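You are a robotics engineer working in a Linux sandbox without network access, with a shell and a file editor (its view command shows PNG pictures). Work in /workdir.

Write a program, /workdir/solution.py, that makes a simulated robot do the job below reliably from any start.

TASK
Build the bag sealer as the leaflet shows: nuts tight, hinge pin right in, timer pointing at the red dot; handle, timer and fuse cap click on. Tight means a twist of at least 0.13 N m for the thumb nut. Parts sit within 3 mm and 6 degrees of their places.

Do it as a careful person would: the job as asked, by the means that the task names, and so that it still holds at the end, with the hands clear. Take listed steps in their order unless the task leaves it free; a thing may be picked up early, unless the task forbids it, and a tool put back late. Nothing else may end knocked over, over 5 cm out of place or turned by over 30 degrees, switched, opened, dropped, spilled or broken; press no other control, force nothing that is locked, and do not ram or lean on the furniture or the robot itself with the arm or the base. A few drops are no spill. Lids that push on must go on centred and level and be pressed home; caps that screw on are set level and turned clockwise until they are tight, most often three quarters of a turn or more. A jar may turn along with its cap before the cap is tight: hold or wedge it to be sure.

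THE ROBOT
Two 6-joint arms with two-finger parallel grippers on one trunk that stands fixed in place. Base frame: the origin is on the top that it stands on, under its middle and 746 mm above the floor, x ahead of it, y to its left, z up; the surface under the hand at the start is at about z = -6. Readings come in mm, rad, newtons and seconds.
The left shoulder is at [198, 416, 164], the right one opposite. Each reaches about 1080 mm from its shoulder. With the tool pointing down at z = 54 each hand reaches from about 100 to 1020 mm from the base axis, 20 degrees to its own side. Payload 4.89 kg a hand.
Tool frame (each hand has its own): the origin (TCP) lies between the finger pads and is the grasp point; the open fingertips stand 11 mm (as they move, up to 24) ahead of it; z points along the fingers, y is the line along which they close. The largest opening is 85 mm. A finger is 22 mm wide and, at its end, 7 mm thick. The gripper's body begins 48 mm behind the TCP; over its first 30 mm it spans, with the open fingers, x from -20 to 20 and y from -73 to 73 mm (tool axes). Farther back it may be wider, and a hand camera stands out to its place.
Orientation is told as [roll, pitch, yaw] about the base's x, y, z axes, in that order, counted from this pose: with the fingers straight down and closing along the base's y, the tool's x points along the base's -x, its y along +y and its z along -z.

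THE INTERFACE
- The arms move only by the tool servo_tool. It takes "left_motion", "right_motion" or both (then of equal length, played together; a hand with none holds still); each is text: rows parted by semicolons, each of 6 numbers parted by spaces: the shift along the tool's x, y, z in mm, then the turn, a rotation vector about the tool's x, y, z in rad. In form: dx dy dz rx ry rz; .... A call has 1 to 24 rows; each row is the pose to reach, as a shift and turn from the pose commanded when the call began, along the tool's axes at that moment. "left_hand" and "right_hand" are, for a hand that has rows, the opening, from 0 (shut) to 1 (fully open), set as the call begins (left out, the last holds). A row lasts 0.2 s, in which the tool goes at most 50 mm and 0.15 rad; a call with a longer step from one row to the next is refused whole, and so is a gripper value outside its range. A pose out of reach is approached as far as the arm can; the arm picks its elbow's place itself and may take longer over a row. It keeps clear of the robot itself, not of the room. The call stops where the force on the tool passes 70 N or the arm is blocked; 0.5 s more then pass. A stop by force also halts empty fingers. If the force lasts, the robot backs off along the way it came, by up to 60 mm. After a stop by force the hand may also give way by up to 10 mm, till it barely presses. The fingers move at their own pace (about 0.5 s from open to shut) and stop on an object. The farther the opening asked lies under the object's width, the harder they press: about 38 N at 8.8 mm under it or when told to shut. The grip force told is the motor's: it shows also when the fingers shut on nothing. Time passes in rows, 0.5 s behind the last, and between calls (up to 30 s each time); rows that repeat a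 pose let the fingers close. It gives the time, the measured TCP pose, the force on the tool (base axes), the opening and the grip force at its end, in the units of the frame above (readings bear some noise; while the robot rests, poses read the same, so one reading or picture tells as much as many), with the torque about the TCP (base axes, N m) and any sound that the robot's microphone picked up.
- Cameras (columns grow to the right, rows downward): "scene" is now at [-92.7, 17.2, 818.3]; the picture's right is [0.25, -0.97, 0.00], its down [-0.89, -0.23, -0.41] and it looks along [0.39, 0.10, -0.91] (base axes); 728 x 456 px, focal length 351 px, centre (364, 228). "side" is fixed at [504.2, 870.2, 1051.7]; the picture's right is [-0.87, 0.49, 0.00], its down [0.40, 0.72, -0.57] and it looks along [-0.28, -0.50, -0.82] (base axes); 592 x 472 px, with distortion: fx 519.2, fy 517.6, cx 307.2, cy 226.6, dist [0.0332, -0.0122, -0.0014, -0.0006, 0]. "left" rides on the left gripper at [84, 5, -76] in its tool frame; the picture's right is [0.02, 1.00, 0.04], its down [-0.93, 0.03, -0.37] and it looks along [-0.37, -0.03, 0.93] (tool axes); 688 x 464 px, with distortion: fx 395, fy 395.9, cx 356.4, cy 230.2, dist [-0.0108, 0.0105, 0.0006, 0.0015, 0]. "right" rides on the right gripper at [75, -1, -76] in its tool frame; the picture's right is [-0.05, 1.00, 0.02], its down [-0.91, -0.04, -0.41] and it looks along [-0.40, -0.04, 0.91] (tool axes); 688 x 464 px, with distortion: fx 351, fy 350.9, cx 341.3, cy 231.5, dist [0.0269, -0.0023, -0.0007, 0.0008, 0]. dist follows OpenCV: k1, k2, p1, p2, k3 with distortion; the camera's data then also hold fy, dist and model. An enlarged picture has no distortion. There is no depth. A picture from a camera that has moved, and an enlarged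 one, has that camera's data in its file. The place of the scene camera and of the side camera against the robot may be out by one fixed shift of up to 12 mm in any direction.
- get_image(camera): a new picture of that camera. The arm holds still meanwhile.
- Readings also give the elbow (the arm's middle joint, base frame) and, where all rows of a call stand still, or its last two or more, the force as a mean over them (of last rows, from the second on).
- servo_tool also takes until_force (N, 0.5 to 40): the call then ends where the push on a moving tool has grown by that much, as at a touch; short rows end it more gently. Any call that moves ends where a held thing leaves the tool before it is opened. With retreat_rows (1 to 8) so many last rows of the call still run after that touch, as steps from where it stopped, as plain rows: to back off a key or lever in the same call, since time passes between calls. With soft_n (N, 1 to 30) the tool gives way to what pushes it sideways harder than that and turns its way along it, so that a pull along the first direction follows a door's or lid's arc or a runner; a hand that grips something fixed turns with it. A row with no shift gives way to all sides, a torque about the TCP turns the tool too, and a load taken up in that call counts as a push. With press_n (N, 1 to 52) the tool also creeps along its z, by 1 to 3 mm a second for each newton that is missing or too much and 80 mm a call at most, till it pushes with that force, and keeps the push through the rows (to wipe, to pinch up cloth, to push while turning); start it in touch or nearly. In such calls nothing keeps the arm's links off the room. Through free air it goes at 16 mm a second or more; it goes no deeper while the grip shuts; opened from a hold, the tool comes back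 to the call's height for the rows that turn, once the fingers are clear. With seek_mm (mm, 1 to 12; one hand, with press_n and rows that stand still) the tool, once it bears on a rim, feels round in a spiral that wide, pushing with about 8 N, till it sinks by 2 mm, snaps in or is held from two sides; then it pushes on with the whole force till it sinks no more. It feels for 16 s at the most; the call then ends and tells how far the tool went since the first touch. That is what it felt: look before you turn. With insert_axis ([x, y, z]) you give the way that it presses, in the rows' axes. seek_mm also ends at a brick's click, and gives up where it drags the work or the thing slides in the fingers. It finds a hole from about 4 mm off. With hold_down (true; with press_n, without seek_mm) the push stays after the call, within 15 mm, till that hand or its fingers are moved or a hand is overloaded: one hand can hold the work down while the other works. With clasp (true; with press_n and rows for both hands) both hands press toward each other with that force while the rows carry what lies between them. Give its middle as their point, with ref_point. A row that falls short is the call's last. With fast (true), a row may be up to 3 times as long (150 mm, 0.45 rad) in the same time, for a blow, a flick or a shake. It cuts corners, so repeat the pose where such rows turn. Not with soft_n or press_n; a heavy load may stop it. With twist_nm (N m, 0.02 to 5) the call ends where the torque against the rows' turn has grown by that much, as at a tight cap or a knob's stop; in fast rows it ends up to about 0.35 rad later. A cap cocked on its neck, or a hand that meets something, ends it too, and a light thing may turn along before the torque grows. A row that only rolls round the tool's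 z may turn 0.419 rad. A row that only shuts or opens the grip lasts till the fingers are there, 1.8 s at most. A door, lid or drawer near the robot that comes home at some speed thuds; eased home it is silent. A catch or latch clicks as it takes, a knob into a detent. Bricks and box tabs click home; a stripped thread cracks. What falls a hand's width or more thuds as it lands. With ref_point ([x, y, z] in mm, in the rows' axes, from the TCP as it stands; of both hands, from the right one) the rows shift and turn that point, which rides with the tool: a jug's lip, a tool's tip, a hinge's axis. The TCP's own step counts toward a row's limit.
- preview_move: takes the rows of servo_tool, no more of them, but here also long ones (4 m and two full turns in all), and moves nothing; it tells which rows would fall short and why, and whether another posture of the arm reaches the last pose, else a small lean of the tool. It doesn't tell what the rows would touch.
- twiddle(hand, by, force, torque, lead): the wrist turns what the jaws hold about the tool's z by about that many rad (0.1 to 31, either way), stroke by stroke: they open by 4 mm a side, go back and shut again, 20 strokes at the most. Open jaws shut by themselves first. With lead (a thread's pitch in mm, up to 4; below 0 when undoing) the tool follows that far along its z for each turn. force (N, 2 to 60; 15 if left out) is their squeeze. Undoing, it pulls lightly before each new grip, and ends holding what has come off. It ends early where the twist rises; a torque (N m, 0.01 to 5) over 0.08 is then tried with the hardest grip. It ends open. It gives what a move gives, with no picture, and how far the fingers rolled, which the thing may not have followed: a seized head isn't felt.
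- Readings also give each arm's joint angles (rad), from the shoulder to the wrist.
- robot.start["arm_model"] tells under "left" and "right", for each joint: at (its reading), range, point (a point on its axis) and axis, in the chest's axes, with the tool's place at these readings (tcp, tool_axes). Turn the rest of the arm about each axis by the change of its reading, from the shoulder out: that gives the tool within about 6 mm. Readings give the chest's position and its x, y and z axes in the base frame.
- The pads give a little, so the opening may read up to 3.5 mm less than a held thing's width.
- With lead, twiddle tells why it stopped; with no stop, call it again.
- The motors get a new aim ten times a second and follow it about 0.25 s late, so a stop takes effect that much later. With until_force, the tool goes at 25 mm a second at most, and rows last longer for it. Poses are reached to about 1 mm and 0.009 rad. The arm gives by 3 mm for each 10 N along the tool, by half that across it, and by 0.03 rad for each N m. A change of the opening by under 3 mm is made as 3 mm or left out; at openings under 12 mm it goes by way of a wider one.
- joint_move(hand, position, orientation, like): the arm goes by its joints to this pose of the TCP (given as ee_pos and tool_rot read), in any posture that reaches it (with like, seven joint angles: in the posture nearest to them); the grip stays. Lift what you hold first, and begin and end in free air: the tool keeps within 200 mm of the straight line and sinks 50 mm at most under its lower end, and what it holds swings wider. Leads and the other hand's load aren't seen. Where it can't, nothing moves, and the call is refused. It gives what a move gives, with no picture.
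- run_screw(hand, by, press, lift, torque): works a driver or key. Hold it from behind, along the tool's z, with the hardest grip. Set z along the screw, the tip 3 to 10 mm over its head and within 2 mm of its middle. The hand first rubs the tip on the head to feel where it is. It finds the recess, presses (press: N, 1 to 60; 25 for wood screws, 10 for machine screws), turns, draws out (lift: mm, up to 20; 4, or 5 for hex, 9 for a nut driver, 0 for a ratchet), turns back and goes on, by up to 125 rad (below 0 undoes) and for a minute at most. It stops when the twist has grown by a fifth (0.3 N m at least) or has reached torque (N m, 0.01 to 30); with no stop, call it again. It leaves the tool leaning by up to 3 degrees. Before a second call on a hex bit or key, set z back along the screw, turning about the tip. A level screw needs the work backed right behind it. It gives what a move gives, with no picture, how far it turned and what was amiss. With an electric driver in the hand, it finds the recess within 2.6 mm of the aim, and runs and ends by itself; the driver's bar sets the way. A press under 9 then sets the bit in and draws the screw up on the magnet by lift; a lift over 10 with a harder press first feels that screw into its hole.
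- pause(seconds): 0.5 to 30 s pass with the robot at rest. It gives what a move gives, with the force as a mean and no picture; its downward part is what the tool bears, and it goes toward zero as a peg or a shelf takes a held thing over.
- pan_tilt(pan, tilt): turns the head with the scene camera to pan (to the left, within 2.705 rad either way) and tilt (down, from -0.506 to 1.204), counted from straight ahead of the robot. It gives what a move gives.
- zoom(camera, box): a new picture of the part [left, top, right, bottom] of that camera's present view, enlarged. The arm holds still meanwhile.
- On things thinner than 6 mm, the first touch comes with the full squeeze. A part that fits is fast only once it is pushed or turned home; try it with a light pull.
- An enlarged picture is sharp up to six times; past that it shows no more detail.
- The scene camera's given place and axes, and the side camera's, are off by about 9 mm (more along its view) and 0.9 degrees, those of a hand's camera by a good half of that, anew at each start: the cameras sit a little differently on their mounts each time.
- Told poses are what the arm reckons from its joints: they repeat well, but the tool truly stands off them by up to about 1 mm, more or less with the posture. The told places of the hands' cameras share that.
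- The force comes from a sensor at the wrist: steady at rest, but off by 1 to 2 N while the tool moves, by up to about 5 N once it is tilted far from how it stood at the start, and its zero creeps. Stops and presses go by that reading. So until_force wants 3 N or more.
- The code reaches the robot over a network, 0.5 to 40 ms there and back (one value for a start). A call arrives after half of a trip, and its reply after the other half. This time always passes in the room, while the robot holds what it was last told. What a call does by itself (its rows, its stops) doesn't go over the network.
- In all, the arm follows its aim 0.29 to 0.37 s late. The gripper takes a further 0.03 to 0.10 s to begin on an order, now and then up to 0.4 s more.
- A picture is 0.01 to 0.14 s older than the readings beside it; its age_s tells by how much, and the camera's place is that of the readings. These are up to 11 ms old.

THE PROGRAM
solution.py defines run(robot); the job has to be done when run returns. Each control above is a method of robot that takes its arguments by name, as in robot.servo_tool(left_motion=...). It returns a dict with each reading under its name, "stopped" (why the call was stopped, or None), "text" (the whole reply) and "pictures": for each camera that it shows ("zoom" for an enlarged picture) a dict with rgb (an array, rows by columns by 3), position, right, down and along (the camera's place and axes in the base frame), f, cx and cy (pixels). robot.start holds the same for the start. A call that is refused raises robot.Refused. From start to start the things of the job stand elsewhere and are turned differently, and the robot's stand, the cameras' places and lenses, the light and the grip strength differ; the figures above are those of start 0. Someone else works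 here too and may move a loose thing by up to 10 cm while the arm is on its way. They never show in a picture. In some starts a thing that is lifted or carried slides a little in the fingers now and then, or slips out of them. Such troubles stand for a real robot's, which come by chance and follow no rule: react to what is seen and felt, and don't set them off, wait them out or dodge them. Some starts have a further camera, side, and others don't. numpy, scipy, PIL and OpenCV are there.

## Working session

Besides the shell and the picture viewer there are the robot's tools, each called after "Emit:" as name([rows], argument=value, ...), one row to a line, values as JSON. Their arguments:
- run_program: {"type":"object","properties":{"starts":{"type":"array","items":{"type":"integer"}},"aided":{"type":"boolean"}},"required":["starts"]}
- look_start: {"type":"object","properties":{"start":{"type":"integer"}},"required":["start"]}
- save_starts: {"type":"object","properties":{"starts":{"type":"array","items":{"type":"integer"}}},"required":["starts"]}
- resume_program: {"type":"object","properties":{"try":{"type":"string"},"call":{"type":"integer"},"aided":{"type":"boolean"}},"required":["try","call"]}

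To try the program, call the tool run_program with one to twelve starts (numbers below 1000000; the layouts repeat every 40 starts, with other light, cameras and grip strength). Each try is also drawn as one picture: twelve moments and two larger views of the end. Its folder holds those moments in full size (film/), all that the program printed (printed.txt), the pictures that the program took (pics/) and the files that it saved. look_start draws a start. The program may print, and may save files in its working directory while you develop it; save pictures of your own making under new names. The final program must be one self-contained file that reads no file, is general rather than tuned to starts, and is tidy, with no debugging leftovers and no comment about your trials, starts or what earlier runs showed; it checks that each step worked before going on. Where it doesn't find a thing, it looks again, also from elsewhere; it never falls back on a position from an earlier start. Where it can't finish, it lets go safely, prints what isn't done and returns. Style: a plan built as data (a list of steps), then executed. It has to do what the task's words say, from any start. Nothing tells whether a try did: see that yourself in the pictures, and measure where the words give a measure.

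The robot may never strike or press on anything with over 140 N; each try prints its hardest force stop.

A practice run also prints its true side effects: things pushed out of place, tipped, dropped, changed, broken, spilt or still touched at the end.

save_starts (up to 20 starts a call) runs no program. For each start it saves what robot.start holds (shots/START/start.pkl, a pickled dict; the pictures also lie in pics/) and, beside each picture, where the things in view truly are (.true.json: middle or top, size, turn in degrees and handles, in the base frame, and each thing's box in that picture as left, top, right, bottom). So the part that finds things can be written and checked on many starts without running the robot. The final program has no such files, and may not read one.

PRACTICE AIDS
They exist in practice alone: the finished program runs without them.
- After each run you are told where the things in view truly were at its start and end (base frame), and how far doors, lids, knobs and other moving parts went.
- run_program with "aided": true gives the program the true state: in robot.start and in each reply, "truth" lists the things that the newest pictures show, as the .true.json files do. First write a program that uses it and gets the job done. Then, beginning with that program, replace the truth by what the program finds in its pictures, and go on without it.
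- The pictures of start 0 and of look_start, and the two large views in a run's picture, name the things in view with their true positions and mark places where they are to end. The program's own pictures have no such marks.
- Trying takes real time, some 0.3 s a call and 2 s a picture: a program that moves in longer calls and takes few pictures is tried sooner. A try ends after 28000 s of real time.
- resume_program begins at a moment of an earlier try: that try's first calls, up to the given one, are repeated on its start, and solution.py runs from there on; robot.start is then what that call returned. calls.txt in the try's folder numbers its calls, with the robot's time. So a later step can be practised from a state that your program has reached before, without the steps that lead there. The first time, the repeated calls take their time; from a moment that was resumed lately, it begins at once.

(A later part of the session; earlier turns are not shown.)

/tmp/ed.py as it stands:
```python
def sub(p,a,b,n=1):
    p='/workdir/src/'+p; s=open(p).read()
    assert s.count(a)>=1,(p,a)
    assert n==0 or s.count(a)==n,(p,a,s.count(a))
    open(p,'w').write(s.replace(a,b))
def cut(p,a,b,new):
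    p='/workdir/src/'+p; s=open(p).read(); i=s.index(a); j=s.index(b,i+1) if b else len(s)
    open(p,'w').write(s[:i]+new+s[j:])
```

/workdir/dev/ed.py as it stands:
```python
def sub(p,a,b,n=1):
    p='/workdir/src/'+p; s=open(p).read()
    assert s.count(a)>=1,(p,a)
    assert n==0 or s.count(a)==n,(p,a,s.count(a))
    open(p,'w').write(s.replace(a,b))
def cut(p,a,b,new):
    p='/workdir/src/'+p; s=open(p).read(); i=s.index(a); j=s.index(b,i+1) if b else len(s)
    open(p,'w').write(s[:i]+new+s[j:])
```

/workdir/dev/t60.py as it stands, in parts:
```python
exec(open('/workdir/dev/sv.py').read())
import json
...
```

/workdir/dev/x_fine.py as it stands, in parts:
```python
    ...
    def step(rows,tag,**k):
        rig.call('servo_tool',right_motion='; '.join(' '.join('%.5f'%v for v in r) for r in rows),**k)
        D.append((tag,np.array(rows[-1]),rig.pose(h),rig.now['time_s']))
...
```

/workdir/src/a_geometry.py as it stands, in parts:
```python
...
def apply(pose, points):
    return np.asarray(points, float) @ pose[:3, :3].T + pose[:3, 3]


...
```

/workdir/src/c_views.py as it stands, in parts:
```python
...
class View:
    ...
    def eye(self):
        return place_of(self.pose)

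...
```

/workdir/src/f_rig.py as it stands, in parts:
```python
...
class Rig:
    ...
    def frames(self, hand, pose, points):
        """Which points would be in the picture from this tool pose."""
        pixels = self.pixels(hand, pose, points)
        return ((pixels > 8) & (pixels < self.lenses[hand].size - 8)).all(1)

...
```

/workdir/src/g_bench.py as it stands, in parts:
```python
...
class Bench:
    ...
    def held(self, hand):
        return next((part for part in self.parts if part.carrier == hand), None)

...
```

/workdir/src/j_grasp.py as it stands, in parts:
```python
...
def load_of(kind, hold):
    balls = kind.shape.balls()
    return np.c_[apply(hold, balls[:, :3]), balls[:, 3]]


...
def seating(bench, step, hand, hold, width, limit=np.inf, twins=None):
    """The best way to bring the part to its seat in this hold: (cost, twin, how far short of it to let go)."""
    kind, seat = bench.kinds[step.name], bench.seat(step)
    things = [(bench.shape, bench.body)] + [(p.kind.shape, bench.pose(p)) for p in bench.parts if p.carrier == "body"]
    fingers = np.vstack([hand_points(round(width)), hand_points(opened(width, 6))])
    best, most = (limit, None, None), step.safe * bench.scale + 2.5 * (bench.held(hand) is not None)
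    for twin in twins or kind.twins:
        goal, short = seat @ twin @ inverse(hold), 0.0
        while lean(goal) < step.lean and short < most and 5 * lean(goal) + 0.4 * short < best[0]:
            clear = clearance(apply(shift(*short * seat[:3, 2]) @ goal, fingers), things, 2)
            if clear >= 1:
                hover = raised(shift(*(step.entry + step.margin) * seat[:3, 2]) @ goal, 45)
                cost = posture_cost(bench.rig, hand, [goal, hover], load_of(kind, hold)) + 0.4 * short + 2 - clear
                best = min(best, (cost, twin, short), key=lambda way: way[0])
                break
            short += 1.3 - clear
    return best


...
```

```bash
cd /workdir; cp -r src old/src_025; python3 - <<'EOF'
import sys; sys.path.insert(0,'/workdir/dev')
from ed import *
sub('j_grasp.py','''    best, most = (limit, None, None), step.safe * bench.scale + 2.5 * (bench.held(hand) is not None)
''','''    best, most = (limit, None, None), step.safe * bench.scale + 2.5 * (bench.held(hand) is not None)
    unseen = kind.round and not bench.rig.frames(hand, np.eye(4), apply(hold, [kind.shape.middle])).all()
''',1)
sub('j_grasp.py','''load_of(kind, hold)) + 0.4 * short + 2 - clear
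''','''load_of(kind, hold)) + 0.4 * short + 2 - clear + 20 * unseen
''',1)
EOF
cat src/f_rig.py src/g_bench.py
```

```text
# ---------------------------------------------------------------- moving and looking

FULL_GAP = 85.0
ROW_SHIFT, ROW_TURN, ROWS_PER_CALL = 44.0, 0.14, 24
LEAST_STEP = np.array([1, 1, 1, 0.009, 0.009, 0.009])       # the arm makes no smaller step along any base axis
PARKING = [np.array([swing, lift, bend, lift + bend, PI / 2, 0.0])
           for swing in (-2.3, -1.8, -1.4, -1.0, -0.7, -0.45, -0.2, 0.05, 0.3, 0.6)
           for lift, bend in ((0.0, 1.75), (-0.3, 1.95), (-0.25, 1.6), (0.25, 1.5))]
HEIGHTS = (0, 130, 180, 240, 330)
FAR_AWAY = np.array([[0.0, 0.0, -1000.0, 1.0]])


def opened(width, extra):
    return int(round(max(width + extra, 13)))


def between(start, goal, share):
    step = inverse(start) @ goal
    return start @ shift(*share * place_of(step)) @ turn(share * turn_of(step))


def straight(start, goal, stride=ROW_SHIFT, swing=ROW_TURN):
    step = inverse(start) @ goal
    count = int(max(norm(place_of(step)) / stride, norm(turn_of(step)) / swing)) + 1
    return [between(start, goal, (i + 1) / count) for i in range(count)]


class Rig:
    """The robot: its readings, its cameras, and moves that keep clear of the room."""

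    def __init__(self, robot):
        self.robot, self.now = robot, robot.start
        pictures = robot.start["pictures"]
        self.lenses = {name: Lens(pictures[name]) for name in ("scene", *HANDS)}
        self.mounts = {hand: inverse(self.pose(hand)) @ told_pose(pictures[hand]) for hand in HANDS}
        self.aims = {hand: self.pose(hand) for hand in HANDS}
        self.clicks = 0
        self.loads = {hand: NO_BALLS for hand in HANDS}
        self.clutter, self.dice = FAR_AWAY, np.random.default_rng(0)
        self.scene = View(pictures["scene"], self.lenses["scene"], balls=self.own_balls())
        self.table = find_table(self.scene)
        self.leaflet = find_leaflet(self.scene, self.table)
        self.berths = self.find_berths()

    # readings

    def call(self, control, **arguments):
        try:
            reply = getattr(self.robot, control)(**arguments)
        except self.robot.Refused as refusal:
            raise Trouble(f"{control} was refused: {refusal}") from refusal
        if "left_ee_pos" in reply:
            self.now = reply
            heard = " ".join(line for line in reply["text"].split("\n") if line.startswith("heard"))
            self.clicks += heard.count("snap") + heard.count("click") - heard.count("pop")
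        return reply

    def pose(self, hand):
        roll, pitch, yaw = self.now[hand + "_tool_rot"]
        return self.lenses[hand].base @ tool_pose(self.now[hand + "_ee_pos"], yaw, pitch, roll)

    def joints(self, hand):
        return np.delete(self.now[hand + "_joint angles"], 2)

    def gap(self, hand):
        return self.now[hand + "_finger_gap"]

    def holds(self, hand):
        return self.gap(hand) > 1.5 and self.now[hand + "_grip_force"] > 2

    def force(self, hand):
        return np.array(self.now[hand + "_contact_force"])

    # pictures

    def mount(self, hand):
        return self.mounts[hand] @ self.lenses[hand].error

    def aimed(self, hand, point, distance, yaw, pitch=0.0):
        """The tool pose from which the hand's camera looks straight at the point."""
        pose = tool_pose((0, 0, 0), yaw, pitch)
        return shift(*point - apply(pose @ self.mount(hand), (0, 0, distance))) @ pose

    def pixels(self, hand, pose, points):
        lens = self.lenses[hand]
        local = apply(inverse(pose @ self.mount(hand)), points)
        return lens.centre + lens.focal * local[:, :2] / np.maximum(local[:, 2:], 1.0)

    def frames(self, hand, pose, points):
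        """Which points would be in the picture from this tool pose."""
        pixels = self.pixels(hand, pose, points)
        return ((pixels > 8) & (pixels < self.lenses[hand].size - 8)).all(1)

    def look(self, hand, points=None, border=6.0):
        """A picture by the hand's camera, enlarged to the given points and a border round them."""
        lens = self.lenses[hand]
        blinds = [(finger_shape(self.gap(side), 0.8), self.pose(side)) for side in HANDS]
        balls = np.vstack([self.bulk(OTHER[hand]), self.balls(hand)[:TRUNK_BALLS]])
        if points is None:
            view = View(self.call("get_image", camera=hand)["pictures"][hand], lens, blinds, balls)
            flanks = [(11, side * (self.gap(hand) / 2 + 3), z) for side in (-1, 1) for z in range(-16, 6, 3)]
            lens.greys.append(np.median(warmth(sample(view.rgb, view.project(apply(self.pose(hand), flanks))) + 0.0)))
            return view
        points = (np.reshape(points, (-1, 1, 3)) + border * np.vstack([np.eye(3), -np.eye(3)])).reshape(-1, 3)
        pixels = np.clip(self.pixels(hand, self.pose(hand), points), 0, lens.size)
        half = lens.size * np.clip((np.ptp(pixels, axis=0) / lens.size).max(), 1 / 6, 1) / 2
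        middle = np.clip((pixels.min(0) + pixels.max(0)) / 2, half, lens.size - half)
        box = [int(round(v)) for v in (*(middle - half), *(middle + half))]
        return View(self.call("zoom", camera=hand, box=box)["pictures"]["zoom"], lens, blinds, balls)

    # clearance

    def balls(self, hand, joints=None, load=None):
        eye = place_of(self.mounts[hand])
        extras = [(0, side * y, z, r) for y, z, r in ((18, 6, 18), (30, -22, 24), (46, -60, 28)) for side in (-1, 1)]
        extras += [(*eye + (7, 0, -16), 28), (55, 0, -118, 22)]
        extras = np.vstack([extras, self.loads[hand] if load is None else load])
        return arm_balls(hand, self.joints(hand) if joints is None else joints, extras)

    def bulk(self, hand, joints=None):
        """The balls of the mast and of this arm without its fingers: what blocks the other hand's sight."""
        balls = self.balls(hand, joints, NO_BALLS)
        return np.vstack([MAST, np.delete(balls, sum(LINK_BALLS) + np.arange(4), 0)])

    def sweep(self, hand, poses):
        joints = [joints_for(hand, pose) for pose in poses]
        return np.vstack([NO_BALLS] + [self.balls(hand, q) for q in joints if q is not None])

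    def own_balls(self):
        return np.vstack([MAST] + [self.balls(hand) for hand in HANDS]) + (0, 0, 0, 12)

    def floor_gap(self, balls):
        return (balls[:, 2] - balls[:, 3]).min() - self.table[2, 3]

    def room_gap(self, balls):
        """How clear one arm is of the walls and their shelf, the leaflet, the mast and itself, and its links of the table."""
        moving = balls[sum(LINK_BALLS[:2]) + 2:]
        x, y, z = apply(inverse(self.table), moving[:, :3]).T
        shelf = np.maximum(-255 - x, 0.93 * (625 - 0.38 * x - z))
        walls = np.min([-x - 15, y + TABLE_WIDTH / 2 - 15, shelf], 0) - moving[:, 3]
        links = balls[TRUNK_BALLS:sum(LINK_BALLS)]
        return min(walls.min(), self.floor_gap(links[:-2]) - 15, ball_gap(links, self.clutter),
                   solid_gap(moving, LEAFLET_STAND.solids[0], self.leaflet),
                   ball_gap(moving, MAST), ball_gap(balls[HAND_BALLS:], balls[:TRUNK_BALLS]) - 28, ball_gap(links, FEET) - 29)

    def find_berths(self):
        """For each arm, the joint angles and balls of the postures in which it may wait."""
        postures = {hand: [(joints, self.balls(hand, joints, NO_BALLS)) for joints in PARKING] for hand in HANDS}
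        return {hand: [posture for posture in postures[hand] if self.room_gap(posture[1]) > 25] for hand in HANDS}

    def ease(self, hand, poses, load=None):
        """The least clearance of the arm in these poses, if the other arm is put where it suits."""
        joints = [joints_for(hand, pose) for pose in poses]
        if any(q is None for q in joints) or np.ptp([q[5] for q in joints]) > 4:
            return -100.0
        balls = [self.balls(hand, q, load) for q in joints]
        least, apart = min(40.0, *map(self.room_gap, balls)), -100.0
        for _, other in self.berths[OTHER[hand]]:
            apart = max(apart, ball_gap(np.vstack(balls), other) - 15)
            if apart >= least:
                break
        return min(least, apart)

    def ways(self, hand, goal, detours):
        """Ways to the goal: up, across by the joints and down; then so many with a chance bend in them."""
        start = self.pose(hand)
        folds = [(height, fold * np.array([0, -1, 1, 0, 0, 0]), 0.5) for height in HEIGHTS for fold in (0, 0.3, -0.3)]
        for _ in range(detours):
            swing, lift, bend, roll = self.dice.uniform(-1, 1, 4) * (0.7, 0.7, 0.7, 1.5)
            folds.append((self.dice.choice(HEIGHTS), np.array([swing, lift, bend, lift + bend, 0, roll]), self.dice.random()))
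        for height, fold, share in folds:
            ends = [raised(pose, max(0.0, self.table[2, 3] + height - pose[2, 3])) for pose in (start, goal)]
            first, last = (joints_for(hand, pose) for pose in ends)
            if last is None or (first is None and height > 0):
                continue
            first = self.joints(hand) if first is None else first
            via = first + share * (last - first) + fold
            knots = [start] + [pose_for(hand, joints) for a, b in ((first, via), (via, last))
                               for joints in np.linspace(a, b, int(np.abs(b - a).max() / 0.13) + 2)[:-1]] + [ends[1], goal]
            knots[1] = ends[0]
            yield [pose for a, b in zip(knots, knots[1:]) if not np.allclose(a, b) for pose in straight(a, b)] or [goal]

    def route(self, hand, goal, avoid=FAR_AWAY, detours=0):
        """The clearest of some ways to the goal: its spare clearance, its poses and the balls that it sweeps."""
        best, here, last = (-np.inf, None, None), self.balls(hand), joints_for(hand, goal)
        if last is None:
            return best
        wanted = min(20, self.room_gap(here) - 3, self.room_gap(self.balls(hand, last)) - 3)
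        apart, ends = min(25, ball_gap(here, avoid) - 3), np.array([self.pose(hand)[:2, 3], goal[:2, 3]])
        for poses in self.ways(hand, goal, detours):
            clear, swept = np.inf, [here]
            for index, pose in enumerate(poses):
                joints = joints_for(hand, pose)
                if joints is not None:
                    swept.append(self.balls(hand, joints))
                    clear = min(clear, self.room_gap(swept[-1]) - wanted, ball_gap(swept[-1], avoid) - apart)
                    if norm(ends - pose[:2, 3]).min() > 8:
                        balls = swept[-1][TRUNK_BALLS:]
                        clear = min(clear, ball_gap(balls, self.clutter) - 12, self.floor_gap(balls) - 30)
                elif index > 1:
                    clear = -np.inf
                if clear <= best[0]:
                    break
            else:
                best = clear, poses, np.vstack(swept)
            if best[0] >= 0:
                break
        return best

    def make_way(self, hand, needed, insist=True):
        """Put this arm where it is clear of the balls that the other one needs, which may first have to give way."""
        present, other = ball_gap(self.balls(hand), needed), OTHER[hand]
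        if present > 30:
            return
        options = []
        for joints, _ in self.berths[hand]:
            joints = np.r_[joints[:5], np.clip(self.joints(hand)[5], -2.8, 2.8)]
            balls = self.balls(hand, joints)
            apart, effort = ball_gap(balls, needed), 15 * np.abs(joints - self.joints(hand)).max()
            if self.room_gap(balls) > 20 and apart > present + 3:
                options.append((min(apart, 110) + 3 * min(apart, 25) - effort, pose_for(hand, joints)))
        berths = [pose for _, pose in sorted(options, key=lambda option: -option[0])[:6]]
        for (detours, least), pose in itertools.product(((0, 0), (40, -10)), berths):
            clear, poses, _ = self.route(hand, pose, self.balls(other), detours)
            if clear >= least:
                return self.follow(hand, poses)
        if berths and insist:
            clear, _, swept = self.route(hand, berths[0], detours=40)
            if clear > -12:
                self.make_way(other, swept, False)
                self.make_way(hand, needed, False)

    # moves

    def send(self, hand, poses, gap=None, **options):
        """One call that leads the tool through these poses."""
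        back = inverse(self.aims[hand])
        rows = [np.r_[place_of(back @ pose), turn_of(back @ pose)] for pose in poses]
        arguments = {hand + "_motion": "; ".join(" ".join(f"{v:.5f}" for v in row) for row in rows), **options}
        if gap is not None:
            arguments[hand + "_hand"] = float(np.clip(gap / FULL_GAP, 0, 1))
        reply = self.call("servo_tool", **arguments)
        lag = offset(self.pose(hand), poses[-1])
        if reply["stopped"] or "now the measured" in reply["text"]:
            lag[:] = 0
        play = LEAST_STEP * (0.7 + 0.4 * max(norm(self.force(hand)) - 2, 0))
        self.aims[hand] = nudged(self.pose(hand), np.clip(lag, -play, play))
        if any(len(self.loads[side]) and not self.holds(side) for side in HANDS):
            raise Trouble("it has slipped out of the fingers")
        return reply

    def follow(self, hand, poses, gap=None, settle=0):
        """Lead the tool through free air along these poses."""
        poses = list(poses) + [poses[-1]] * settle
        while poses:
            rows = straight(self.aims[hand], poses[0], 49, 0.148) + poses[1:]
            reply = self.send(hand, rows[:ROWS_PER_CALL], gap)
            if reply["stopped"]:
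                raise Trouble(f"the {hand} arm was {reply['stopped'].split(';')[0]}")
            if norm(place_of(rows[:ROWS_PER_CALL][-1]) - place_of(self.pose(hand))) > 8:
                raise Trouble(f"the {hand} arm fell short of its way")
            poses = rows[ROWS_PER_CALL:]

    def travel(self, hand, goal, gap=None, then=(), settle=2, alone=False):
        """Go to the goal by a clear way. Unless this arm moves alone, the other first clears it and the poses to follow."""
        clear, poses, swept = self.route(hand, goal, detours=60)
        if clear < -12:
            raise Trouble(f"the {hand} arm has no clear way")
        if not alone:
            needed, berths = self.sweep(hand, [goal, *then]), [balls for _, balls in self.berths[OTHER[hand]]]
            if not any(ball_gap(np.vstack([swept, needed]), berth) > 20 for berth in berths):
                berths = sorted(berths, key=lambda berth: -ball_gap(needed, berth))[:5]
                routes = [(self.route(hand, goal, berth, 30), ball_gap(needed, berth) - 25) for berth in berths]
                clear, poses, swept = max(routes, key=lambda pair: min(pair[0][0], pair[1]))[0]
            self.make_way(OTHER[hand], np.vstack([swept, needed]))
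        if clear < -12 or ball_gap(swept, self.balls(OTHER[hand])) < 20:
            clear, poses, _ = self.route(hand, goal, self.balls(OTHER[hand]), 80)
            if clear < -18:
                raise Trouble("the arms are in each other's way")
        self.follow(hand, poses, gap, settle)

    def withdraw(self, hand):
        """Bring the arm to one of its waiting postures, high over the table."""
        postures = [joints for joints, _ in self.berths[hand] if -1.2 < joints[0] < 0.1]
        for least, joints in itertools.product((0, -14), self.dice.permutation(postures)):
            clear, poses, _ = self.route(hand, pose_for(hand, joints), self.balls(OTHER[hand]), 15)
            if clear >= least:
                return self.follow(hand, poses)

    def move(self, hand, goal, gap=None, stride=ROW_SHIFT, settle=0):
        self.follow(hand, straight(self.aims[hand], goal, stride), gap, settle)

    def land(self, hand, goal, point, slack):
        """Bring a point that rides with the tool to where the goal has it, within the slack of each axis.

        The arm comes to rest anywhere within half a step of its aim, so an axis that is off is landed anew.
        """
        self.move(hand, goal, stride=15, settle=1)
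        rider = shift(*apply(inverse(goal), point))
        for _ in range(10):
            miss = offset(self.pose(hand) @ rider, goal @ rider)
            miss *= np.abs(miss) > slack
            if not miss.any():
                return
            aim = nudged(self.aims[hand], miss - 0.7 * np.clip(miss, -LEAST_STEP / 2, LEAST_STEP / 2))
            self.follow(hand, [nudged(aim, 2.4 * LEAST_STEP * (miss != 0)), aim])

    def push(self, hand, way, force, stride=2.0):
        """Go the given way unless the push against it grows to the force; tells how much of the way is left."""
        goal, start = shift(*way) @ self.aims[hand], place_of(self.pose(hand))
        rows = straight(self.aims[hand], goal, max(stride, norm(way) / (ROWS_PER_CALL - 1)))
        self.send(hand, rows, until_force=force)
        return norm(way) - (place_of(self.pose(hand)) - start) @ unit(way)

    def lift(self, hand):
        """Lift what is held unless it resists; beside the other arm's foot, where the arm may balk, go on slantwise."""
        away = (place_of(self.pose(hand)) - self.balls(OTHER[hand])[0, :3]) * (1, 1, 0)
        ways = [EZ, EZ + unit(away)] if norm(away) < 150 else [EZ]
        return min(self.push(hand, 36 * way, 9, 9.0) for way in ways) < 8

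    def bear(self, hand, way, force, done):
        """Push ever harder along the way, giving in sideways, till done() or up to the force; then ease off."""
        zero = self.force(hand)
        for _ in range(30):
            load = self.force(hand) - zero
            if done() or -load @ way > force - 3:
                break
            if self.send(hand, [shift(*1.6 * way + 0.1 * (load - (load @ way) * way)) @ self.aims[hand]])["stopped"]:
                break
        self.send(hand, straight(self.aims[hand], self.pose(hand), 8))

    def wiggle(self, hand, way):
        """Feel round in a small circle while going this much farther."""
        aim = shift(*way) @ self.aims[hand]
        self.send(hand, [shift(*aside) @ aim for aside in circle(0, unit(way), 1.3, 7)[0]] + [aim])

    def grip(self, hand, gap):
        self.send(hand, [self.aims[hand]] * 3, gap)
        return self.gap(hand)

    def release(self, hand, back=35):
        """Open the fingers a little and draw them back."""
        self.grip(hand, opened(self.gap(hand), 7))
        self.move(hand, self.aims[hand] @ shift(z=-back), stride=12)
# ---------------------------------------------------------------- how the parts can be held

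@dataclass(eq=False)
class Grasp:
    pose: np.ndarray        # of the tool, in the part's frame
    width: float
    cost: float


@dataclass(eq=False)
class Kind:
    name: str
    shape: Shape
    grasps: list
    twins: list             # the turns of its own frame that leave it the same
    foci: np.ndarray        # the places where it meets the body, to be looked at closely
    round: bool
    squeeze: float          # how far under its width the fingers are told to go

    @property
    def spins(self):
        return len(self.twins) >= len(SPINS)


SPINS = [turn(angle * EZ) for angle in np.arange(24) * PI / 12]


def grasps_at(tips, back, across, width, cost):
    """The two grasps, with the camera on either side, whose fingers end at tips and close along across."""
    place = np.asarray(tips, float) + tip_depth(width) * back
    return [Grasp(frame(place, side * np.cross(across, back), -back), width, cost) for side in (1, -1)]


SLANTS = [(0, 0), (0.3, 22), (-0.3, 22), (0.55, 30), (-0.55, 30)]      # of the fingers along a long part, with their costs


def long_grasps(k, middle, width, depths, up=EZ, across=EY, places=(0, -14, 14, -28, 28), aside=0):
    """Grasps from above, near the middle of a long part; depths are (height of the fingertips, cost)."""
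    return [grasp for x, (depth, cost), (slant, extra) in itertools.product(places, depths, SLANTS) if not slant or abs(x) != 14
            for grasp in grasps_at((k * middle + x) * EX + k * aside * across + (depth + 9 * abs(slant)) * up,
                                   np.cos(slant) * up + np.sin(slant) * EX, across, k * width, cost + extra + abs(x) / 3)]


def side_grasps(k, middle, half_width, height):
    """Grasps of a long part that lies on its side."""
    return [grasp for side in (-1, 1)
            for grasp in long_grasps(k, middle, height, [(2 - k * half_width, -9)], side * EY, EZ, (-28, 28), height / 2)]


def round_grasps(k, radius, low, high, centre, usual=0):
    """Grasps of a round part by its band from low to high, from all slopes, with the fingertips more or less beyond its axis."""
    radius, band, grasps = k * radius, k * np.linspace(low, high, 60), []
    for degrees in range(0, 181, 15):
        sin, cos = np.sin(np.radians(degrees)), np.cos(np.radians(degrees))
        within = min(radius - 1.3 - 11 * abs(cos), 5)
        reaches = [(within, 0)] + [(4, 1.5)] * int(within < 2) if 20 < degrees < 160 else [(0, 0), (-6, 2.5), (6, 2.5)]
        for (beyond, extra), z in itertools.product(reaches, np.arange(-7.5, band[-1] + 12, 1.5)):
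            depth, aside = beyond * sin + (band - z) * cos, beyond * cos - (band - z) * sin
            held = band[(depth > 0) & (np.abs(aside) < 10.5)]
            if len(held) and np.ptp(held) > 3.8 and depth.max() < 24:
                cost = (extra + 0.1 * abs(degrees - usual) + max(min(np.ptp(band), 11) - np.ptp(held), 0)
                        + 0.1 * abs(held.mean() - k * centre) + 0.1 * abs(depth.max() - 15))
                grasps += grasps_at((-beyond, 0, z), np.array([sin, 0, cos]), EY, 2 * radius, cost)
    return grasps


def catalogue(k):
    """The kinds of parts, for a set of k times the usual size."""
    same, either_way = [np.eye(4)], [np.eye(4), turn(PI * EZ)]

    def any_face(twins, height):
        return twins + [shift(z=k * height) @ turn(PI * EX) @ twin for twin in twins]

    strip = long_grasps(k, 0, 5.6, [(-3.8, 0)]) + long_grasps(k, 0, 5.6, [(-3.8, -10)], places=(-86 * k, 86 * k))
    strip += long_grasps(k, 0, 5.6, [(-3.3, 0)], -EZ, places=(-28, 28))
    for x in (-110 * k, 110 * k):
        strip += grasps_at((x, 0, 1.2), EZ, EY, k * 13.7, 30)
        strip += [grasp for side in (-1, 1) for grasp in grasps_at((x, -4 * side, 2.5), side * EY, EZ, k * 4.6, 0)]
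    rows = [
        ("insulating bar", long_grasps(k, 0, 13.6, [(3, 0), (8, 9)]) + side_grasps(k, 0, 6.8, 11.7),
         any_face(either_way, 12), (-85, 85)),
        ("heating strip", strip, either_way, (-110, 110)),
        ("non-stick cover", long_grasps(k, 0, 21, [(2, 0)]), either_way, (-70, 70)),
        ("clamp strip", long_grasps(k, 0, 13.8, [(0, 0), (1.3, 2)]) + side_grasps(k, 0, 6.9, 6),
         any_face(either_way, 6), (-75, 75)),
        ("pressure arm", long_grasps(k, -3, 19.8, [(12, 0)]) + side_grasps(k, -3, 9.9, 31.8)
         + long_grasps(k, -3, 19.8, [(-24, 0)], -EZ, places=(-28, 28)), same, (-115, 120)),
        ("thumb nut", round_grasps(k, 8.75, 0.5, 11.5, 6), any_face(SPINS, 12), (0,)),
        ("ceramic fuse", round_grasps(k, 3.05, 0.5, 31.5, 16), any_face(SPINS, 32), (0,)),
        ("timer knob", round_grasps(k, 12.9, 0.5, 16, 8), same, (0,)),
        ("fuse cap", round_grasps(k, 10.35, 0.5, 22, 13), SPINS, (0,)),
        ("hinge pin", round_grasps(k, 7, 38.5, 51, 36, usual=90), SPINS, (0,)),
        ("arm handle", round_grasps(k, 17.95, 17, 26.6, 19), SPINS, (0,)),
    ]
    kinds = {}
    for name, grasps, twins, foci in rows:
        shape = SHAPES[name].scaled(k)
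        kinds[name] = Kind(name, shape, grasps, twins, np.array([(k * x, 0, shape.middle[2]) for x in foci]),
                           len(foci) == 1, 2.5 if shape.limp else 9.0)
    return kinds


CAMERA_FRONT = [(x, y, -55) for x in (65, 90, 115) for y in (-28, 0, 28)]


@lru_cache(maxsize=None)
def hand_points(gap):
    """Points all over the fingers and the gripper's body, in the tool's frame."""
    points = [(x, y, -48) for x in (-20, 20) for y in np.linspace(-1, 1, 9) * (gap / 5 + 56)]
    for box in finger_boxes(gap):
        step = 3.7 if box[0, 1] < 15 else 10
        xs, ys = (np.linspace(low, high, int((high - low) / step) + 2) for low, high in box[:2])
        points += [(x, y, box[2, 1] - z) for x in xs for y in ys for z in (0, 5, 12, 24)
                   if z == 0 or x in box[0] or y in box[1]]
    return np.array(points + CAMERA_FRONT, float)


def clearance(points, things, enough=5.0):
    """How near the points come to the things (shape, pose)."""
    least = enough
    for shape, pose in things:
        local = apply(inverse(pose), points)
        near = (np.abs(local - shape.middle) < np.ptp(shape.corners, axis=0) / 2 + enough).all(1)
        if near.any():
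            least = min(least, shape.distance(local[near]).min())
    return least


# ---------------------------------------------------------------- what is where

@dataclass(eq=False)
class Part:
    kind: Kind
    local: np.ndarray       # its pose on what carries it
    carrier: str = "table"  # "table" while it lies loose, a hand, or "body" once it is fitted
    sag: float = 0.0
    hand: str = None        # the hand that works on it on the body
    tries: int = 0          # how often it was to be seated in the present grip
    shunned: list = field(default_factory=list)     # tool poses in which the fingers have been at it before


class Bench:
    """The body and the parts, as last seen."""

    def __init__(self, rig, body, scale):
        self.rig, self.body, self.scale, self.height = rig, body, scale, body[2, 3]
        self.shape, self.rough_shape = BODY.scaled(scale), ROUGH_BODY.scaled(scale)
        self.kinds, self.parts = catalogue(scale), []
        self.lost = {}          # by kind, where a part went missing
        self.examined = []      # kinds and the places where they were looked for closely since then
        self.boards = []        # balls round the places where parts were first found
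        self.ledges = []        # the boards' edges, where they were seen beside small parts
        self.refresh()

    def on_body(self, points):
        return apply(self.body, self.scale * np.asarray(points, float))

    def base(self, step):
        return next(part for part in self.parts if part.kind.name == step.on)

    def seat(self, step):
        base = self.pose(self.base(step)) if step.on else self.body
        return level(place_of(base), yaw_of(base)) @ resized(step.seat, self.scale)

    def carrier_pose(self, carrier):
        return self.rig.pose(carrier) if carrier in HANDS else self.body if carrier == "body" else np.eye(4)

    def pose(self, part):
        return self.carrier_pose(part.carrier) @ part.local

    def put(self, part, pose, carrier=None):
        part.carrier = carrier or part.carrier
        part.local = inverse(self.carrier_pose(part.carrier)) @ pose
        if part not in self.parts:
            self.parts.append(part)
        self.refresh()

    def forget(self, part):
        self.lost[part.kind.name], self.examined = place_of(self.pose(part)), []
        self.parts = [other for other in self.parts if other is not part]
        self.refresh()

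    def missing(self, name):
        return sum(step.name == name for step in PLAN) - sum(part.kind.name == name for part in self.parts)

    def loose(self, name):
        return [part for part in self.parts if part.kind.name == name and part.carrier == "table"]

    def held(self, hand):
        return next((part for part in self.parts if part.carrier == hand), None)

    def things(self, but=None):
        """The body and all known parts, as (shape, pose)."""
        return [(self.shape, self.body)] + [(part.kind.shape, self.pose(part)) for part in self.parts if part is not but]

    def refresh(self):
        """Tell the arms what they carry and what stands in their way."""
        body = [(x, y, 35, 48) for x in range(-120, 121, 40) for y in (-30, 30)] + [(125, 20, 85, 30)]
        clutter = [np.c_[self.on_body(np.array(body)[:, :3]), np.array(body)[:, 3]]]
        self.rig.loads = {hand: NO_BALLS for hand in HANDS}
        for part in self.parts:
            balls = part.kind.shape.balls()
            if part.carrier in HANDS:
                self.rig.loads[part.carrier] = np.c_[apply(part.local, balls[:, :3]), balls[:, 3]]
            else:
                clutter.append(np.c_[apply(self.pose(part), balls[:, :3]), balls[:, 3]])
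        self.rig.clutter = np.vstack(clutter)
```

```bash
cd /workdir; cat src/a_geometry.py | head -40; cat src/h_calibrate.py; sed -n 1,45p src/e_arms.py; sed -n 1,30p src/d_parts.py
```

```text
"""Builds the bag sealer of the leaflet with two arms and their hand cameras.

Parts are found by colour, then placed exactly by fitting edge models to the pictures.
Lengths are in mm, angles in rad; a pose is a 4 x 4 matrix in the base frame.
"""
import itertools
from contextlib import suppress
from dataclasses import dataclass, field
from functools import cached_property, lru_cache, partial

import cv2
import numpy as np
from scipy import ndimage
from scipy.optimize import least_squares
from scipy.spatial import ConvexHull
from scipy.spatial.transform import Rotation

PI = np.pi
EX, EY, EZ = np.eye(3)
HANDS = ("left", "right")
OTHER = {"left": "right", "right": "left"}


class Trouble(Exception):
    """A step has not worked; the message tells what was seen or felt."""


# ---------------------------------------------------------------- geometry

def unit(v):
    v = np.asarray(v, float)
    return v / np.maximum(np.linalg.norm(v, axis=-1, keepdims=True), 1e-9)


def norm(v):
    return np.linalg.norm(v, axis=-1)


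def wrap(angle, period=2 * PI):
    return (angle + period / 2) % period - period / 2
# ---------------------------------------------------------------- finding the body; the cameras' true seats

USUAL_SCALE = 0.96


def spot_body(view, table, leaflet):
    """About where the body stands in this view, either way round: the large blue oblong. Also how well it shows."""
    step, z = 6.0, table[2, 3] + 42
    grid = apply(table, plan_grid((-TABLE_DEPTH, 0), (-TABLE_WIDTH / 2, TABLE_WIDTH / 2), step, 42))
    seen = view.sees(grid, [(LEAFLET_STAND, leaflet)])
    if not seen.any():
        return Fit(table)
    cold = -warmth(sample(view.tones(2), view.project(grid)))
    blue = (np.clip((cold - 0.4 * np.clip(np.percentile(cold[seen], 99), 0.3, 0.7)) * 6, -1, 1) * seen).astype(np.float32)
    cells = plan_grid((-180, 181), (-180, 181), step, 0)
    best = Fit(table)
    for yaw in np.radians(np.arange(0, 180, 4)):
        x, y = np.abs(cells @ heading(yaw)), np.abs(cells @ heading(yaw + PI / 2))
        inner, outer = (x < 146) & (y < 62), (x < 170) & (y < 86)
        score = cv2.filter2D(blue, -1, (1.4 * inner - 0.4 * outer) / inner.sum(), borderType=cv2.BORDER_CONSTANT)
        cell = np.unravel_index(score.argmax(), score.shape)
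        if score[cell] > best.score:
            best = Fit(level((*grid[cell][:2], table[2, 3]), yaw + yaw_of(table)), float(score[cell]))
    return best


def easy_view(rig, hand, point, distance, yaw, pitch):
    """A tool pose that looks at the point from about this side, or None."""
    for aside in (0, 0.3, -0.3, 0.6, -0.6, 0.9, -0.9):
        pose = rig.aimed(hand, point, distance, yaw + aside, pitch)
        if rig.ease(hand, [pose]) > 15 and rig.route(hand, pose)[0] >= 0:
            return pose
    return None


def fit_body_roughly(bench, view, guesses):
    """The body in this picture, from guesses that may be well off."""
    fits, fitted = [], [(part.kind.shape, part.local) for part in bench.parts if part.carrier == "body"]
    for x, y in itertools.product((0, -16, 16), repeat=2):
        for start in (shift(x, y) @ guess for guess in guesses):
            pose = fit_edges(bench.rough_shape, start, [view], (20, 20, 20, 0.01, 0.01, 0.2), (14, 10, 7, 5, 3, 2), 4,
                             [(shape, start @ local) for shape, local in fitted]).pose
            fits.append(fit_edges(bench.shape, pose, [view], (9, 9, 9, 0.02, 0.02, 0.05), (4, 3, 2, 1, 0.5), 1.5,
                                  [(shape, pose @ local) for shape, local in fitted]))
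        if best_fit(fits).score > 0.55:
            break
    return best_fit(fits)


def find_body(bench, hand):
    """Look for the body with the hand's camera: where it was, else where the head's camera shows it."""
    rig = bench.rig
    for side in (PI / 2, -PI / 2, 0, PI):
        pose = easy_view(rig, hand, bench.on_body((0, 0, DECK)), 330, yaw_of(bench.body) + side, 0.1)
        if pose is None:
            continue
        rig.travel(hand, pose, FULL_GAP)
        view = rig.look(hand)
        guesses = bench.body, spot_body(view, rig.table, rig.leaflet).pose
        fit = fit_body_roughly(bench, view, [guess @ turn(yaw * EZ) for guess in guesses for yaw in (0, PI)])
        log("find_body", hand, fit.score, fit.count)  # DEV
        if fit.score > 0.35 and fit.count > 150:
            return level(place_of(fit.pose), yaw_of(fit.pose))
        scene = View(rig.call("get_image", camera="scene")["pictures"]["scene"], rig.lenses["scene"], balls=rig.own_balls())
        bench.body = max((spot_body(v, rig.table, rig.leaflet) for v in (view, scene)), key=lambda spot: spot.score).pose
        bench.refresh()
    raise Trouble("the sealer's body was not found")


def align_room(bench):
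    """Shift the room as the head's camera saw it, so that the body in that picture stands where it truly does."""
    rig = bench.rig
    start = raised(bench.body, rig.table[2, 3] - bench.body[2, 3])
    fit = best_fit([fit_edges(bench.rough_shape, shift(x, y) @ start, [rig.scene], (15, 15, 0, 0, 0, 0.02), (10, 6, 4, 4), 4)
                    for x, y in itertools.product((-16, 0, 16), repeat=2)])
    error = place_of(bench.body) - place_of(fit.pose)
    log("align", fit.score, fit.count, error)  # DEV
    if fit.score > 0.25 and norm(error) < 40:
        rig.scene.pose, rig.table, rig.leaflet = (shift(*error) @ pose for pose in (rig.scene.pose, rig.table, rig.leaflet))
        rig.berths = rig.find_berths()


STATIONS = [(0, 330, -PI / 2, 0.35), (40, 230, -PI / 2, -0.5), (40, 220, 0, -0.35), (40, 230, PI / 2, 0), (-40, 200, PI, 0)]
SPARE_STATIONS = [(0, 250, PI / 2, -0.45), (0, 320, PI / 2, 0.3), (0, 230, -PI / 2, 0), (0, 240, PI, -0.4), (0, 300, 0, 0.2)]
LANDMARKS = np.array([(-94, 20, 65), (46, -5, 65), (125, 20, 90), (-24, -39, 60), (86, 20, 65), (-127, -44, 70)], float)


def sight_body(bench, hand):
    """The camera's told pose and the body's landmarks as it sees them from here; None if they show badly."""
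    view = bench.rig.look(hand)
    pose = fit_body_roughly(bench, view, [bench.body]).pose
    views = [bench.rig.look(hand, apply(pose, bench.scale * np.array(point)), 48) for point in ((-80, 0, 65), (90, 10, 75))]
    fit = fit_edges(bench.shape, pose, views, (9, 9, 9, 0.03, 0.03, 0.03), (3, 2, 1, 0.5, 0.4, 0.4))
    log("station", hand, fit.score, fit.count)  # DEV
    return (view.told, apply(inverse(view.pose) @ fit.pose, bench.scale * LANDMARKS)) if fit.score > 0.4 else None


def solve_camera(bench, sightings):
    """The camera's seat, the body's pose and its scale that make all sightings agree, and how far each is off."""
    def unpack(x):
        return shift(*x[:3]) @ turn(x[3:6]), level(place_of(bench.body) + x[6:9], yaw_of(bench.body) + x[9]), 1 + x[10]

    def misses(x):
        error, body, size = unpack(x)
        return np.ravel([apply(told @ error, size * seen) - apply(body, size * bench.scale * LANDMARKS)
                         for told, seen in sightings])

    result = least_squares(misses, np.zeros(11))
    error, body, size = unpack(result.x)
    return error, body, size * bench.scale, np.sqrt((result.fun.reshape(len(sightings), -1) ** 2).mean(1))


def calibrate(bench, hand):
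    """Find how the hand's camera truly sits by looking at the body from all sides; gives the body's pose and scale."""
    rig = bench.rig
    for _ in range(3):
        bench.body = find_body(bench, hand)
        bench.refresh()
        align_room(bench)
        sightings = []
        for stations in (STATIONS, SPARE_STATIONS):
            poses = [easy_view(rig, hand, bench.on_body((x, 0, 60)), distance, yaw_of(bench.body) + yaw, pitch)
                     for x, distance, yaw, pitch in stations]
            for pose in sorted((pose for pose in poses if pose is not None), key=lambda pose: joints_for(hand, pose)[5],
                               reverse=bool(rig.joints(hand)[5] > 0)):
                rig.travel(hand, pose)
                sightings += filter(None, [sight_body(bench, hand)])
                if len(sightings) >= len(STATIONS):
                    error, body, scale, misses = solve_camera(bench, sightings)
                    log("cal", hand, place_of(error), scale, place_of(body), yaw_of(body), misses)  # DEV
                    if misses.max() < 0.33:
                        rig.lenses[hand].error = error
                        return body, scale
                    del sightings[misses.argmax()]
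    raise Trouble(f"the {hand} camera's views of the body do not agree")


def set_up(rig):
    """Find the body and its size, and bring both hand cameras and both arms into agreement on it."""
    bench = Bench(rig, spot_body(rig.scene, rig.table, rig.leaflet).pose, USUAL_SCALE)
    (body, scale), (left_body, left_scale) = calibrate(bench, "right"), calibrate(bench, "left")
    bench = Bench(rig, raised(body, DECK * (scale - left_scale) / 2), (scale + left_scale) / 2)
    left_body = raised(left_body, DECK * (left_scale - bench.scale))
    if norm(offset(left_body, bench.body) * (1, 1, 1, 150, 150, 150)) < 3:
        rig.lenses["left"].base = bench.body @ inverse(left_body)
        rig.aims["left"] = rig.lenses["left"].base @ rig.aims["left"]
    else:
        bench.body = left_body
    align_room(bench)
    rig.table[2, 3] = bench.height
    bench.refresh()
    return bench
# ---------------------------------------------------------------- the arms and the room

ARM_FOOT = np.array([60.0, -420.0, 164.0])      # the right arm's; the left arm is its mirror image
MIRROR = np.diag([1.0, -1.0, 1.0, 1.0])
UPPER_ARM, FOREARM, SIDESTEP, WRIST, HAND = 425.0, 392.0, 134.0, 100.0, 242.0
JOINT_LOW = np.array([-2.9, -1.2, 0.3, -1.0, 0.35, -2.98])
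JOINT_HIGH = np.array([2.9, 1.8, 2.75, 4.5, 2.8, 2.98])
FEET = np.array([(ARM_FOOT[0], side * ARM_FOOT[1], z, 72) for side in (-1, 1) for z in (75, 130, 180)])
MAST = np.array([(0, 0, 30, 58), (0, 0, 95, 45), (60, 0, 105, 32)]
                + [(20 - 0.25 * z, 0, z, 26) for z in range(130, 700, 35)], float)


def mirrored(hand, pose):
    return pose if hand == "right" else MIRROR @ pose @ MIRROR


def joints_for(hand, pose):
    """The six joint angles, elbow up, that give this tool pose; None where it is out of reach."""
    pose = mirrored(hand, pose)
    ahead = pose[:3, 2]
    wrist = place_of(pose) - HAND * ahead - ARM_FOOT
    if norm(wrist[:2]) < SIDESTEP + 30:
        return None
    swing = np.arctan2(wrist[1], wrist[0]) - np.arcsin(SIDESTEP / norm(wrist[:2]))
    out, side = heading(swing), heading(swing + PI / 2)
    link = unit(np.cross(ahead, side))
    far, high = (wrist - WRIST * link) @ out, (wrist - WRIST * link)[2]
    bend = (far ** 2 + high ** 2 - UPPER_ARM ** 2 - FOREARM ** 2) / (2 * UPPER_ARM * FOREARM)
    elbow = np.arccos(np.clip(bend, -1, 1))
    lift = np.arctan2(far, high) - np.arctan2(FOREARM * np.sin(elbow), UPPER_ARM + FOREARM * bend)
    joints = np.array([swing, lift, elbow, lift + elbow + np.arctan2(link[2], link @ out), np.arccos(ahead @ side),
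                       np.arctan2(-np.cross(ahead, link) @ pose[:3, 0], -link @ pose[:3, 0])])
    return joints if ((joints > JOINT_LOW) & (joints < JOINT_HIGH)).all() else None


def arm_chain(joints):
    """The right arm at these joint angles: its links as (from, to, radius), and its tool pose."""
    swing, lift, bend, nod, tilt, roll = joints
    out, side = heading(swing), heading(swing + PI / 2)
    elbow = ARM_FOOT + UPPER_ARM * (np.sin(lift) * out + np.cos(lift) * EZ)
    knuckle = elbow + FOREARM * (np.sin(lift + bend) * out + np.cos(lift + bend) * EZ)
    link = np.cos(nod - lift - bend) * out + np.sin(nod - lift - bend) * EZ
    wrist = knuckle + SIDESTEP * side + WRIST * link
    ahead = np.cos(tilt) * side + np.sin(tilt) * np.cross(side, link)
    links = [(ARM_FOOT - 140 * EZ, ARM_FOOT + 15 * EZ, 72), (ARM_FOOT, ARM_FOOT + 155 * side, 66),
# ---------------------------------------------------------------- the sealer and its parts
# All sizes are those of a 300 mm body; the pictures tell by how much the real set is smaller or larger.

DECK = 58.0
STUDS = [(-24 + x, 20 + y) for x, y in ((-70, -25), (70, 25), (70, -25), (-70, 25))]


def body_shape(rough):
    """The body; its rounded outer edges serve only for a rough fit."""
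    shape = Shape().solid([(i * x, j * y, z) for x, y, z in ((150, 62, 0), (150, 62, 55.5), (147.5, 59.5, DECK))
                           for i in (-1, 1) for j in (-1, 1)])
    if rough:
        shape.rectangle((-149, 149), (-61.2, 61.2), 57).rectangle((-149.7, 149.7), (-61.8, 61.8), 1)
    shape.rectangle((-125.65, 77.65), (11.33, 28.67), DECK)
    for x, y in STUDS:
        shape.lathe(x, y, [(2.5, DECK), (2.5, 73.2), (1.5, 75)])
    for side in (-1, 1):
        shape.lathe(side * 110 - 24, 20, [(6, DECK), (6, 63)]).lathe(side * 110 - 24, 20, [(2, 63), (2, 68), (1.2, 70)])
        cheek = ((10.5, DECK), (16.5, DECK), (16.5, 103), (13.5, 103), (10.5, 97.7))
        shape.prism((105, 144), [(20 + side * y, z) for y, z in cheek]).ring((125, 20 + side * 16.5, 87), 3.7, EY)
    shape.box((105, 119), (9.5, 30.5), (DECK, 75.8)).box((136.3, 140.3), (9.5, 30.5), (DECK, 90.7))
    shape.lathe(-24, -39, [(3, DECK), (3, 68.2), (2.2, 70.2)]).ring((-44, -39, 58.6), 3.5)
    shape.lathe(31, -44, [(5, DECK), (5, 61.2), (3, 63.3)])
    return shape.lathe(-127, -44, [(6.9, DECK), (6.9, 75)]).ring((-127, -44, 75), 3.6)


BODY, ROUGH_BODY = body_shape(False), body_shape(True)


def strip_shape():
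```

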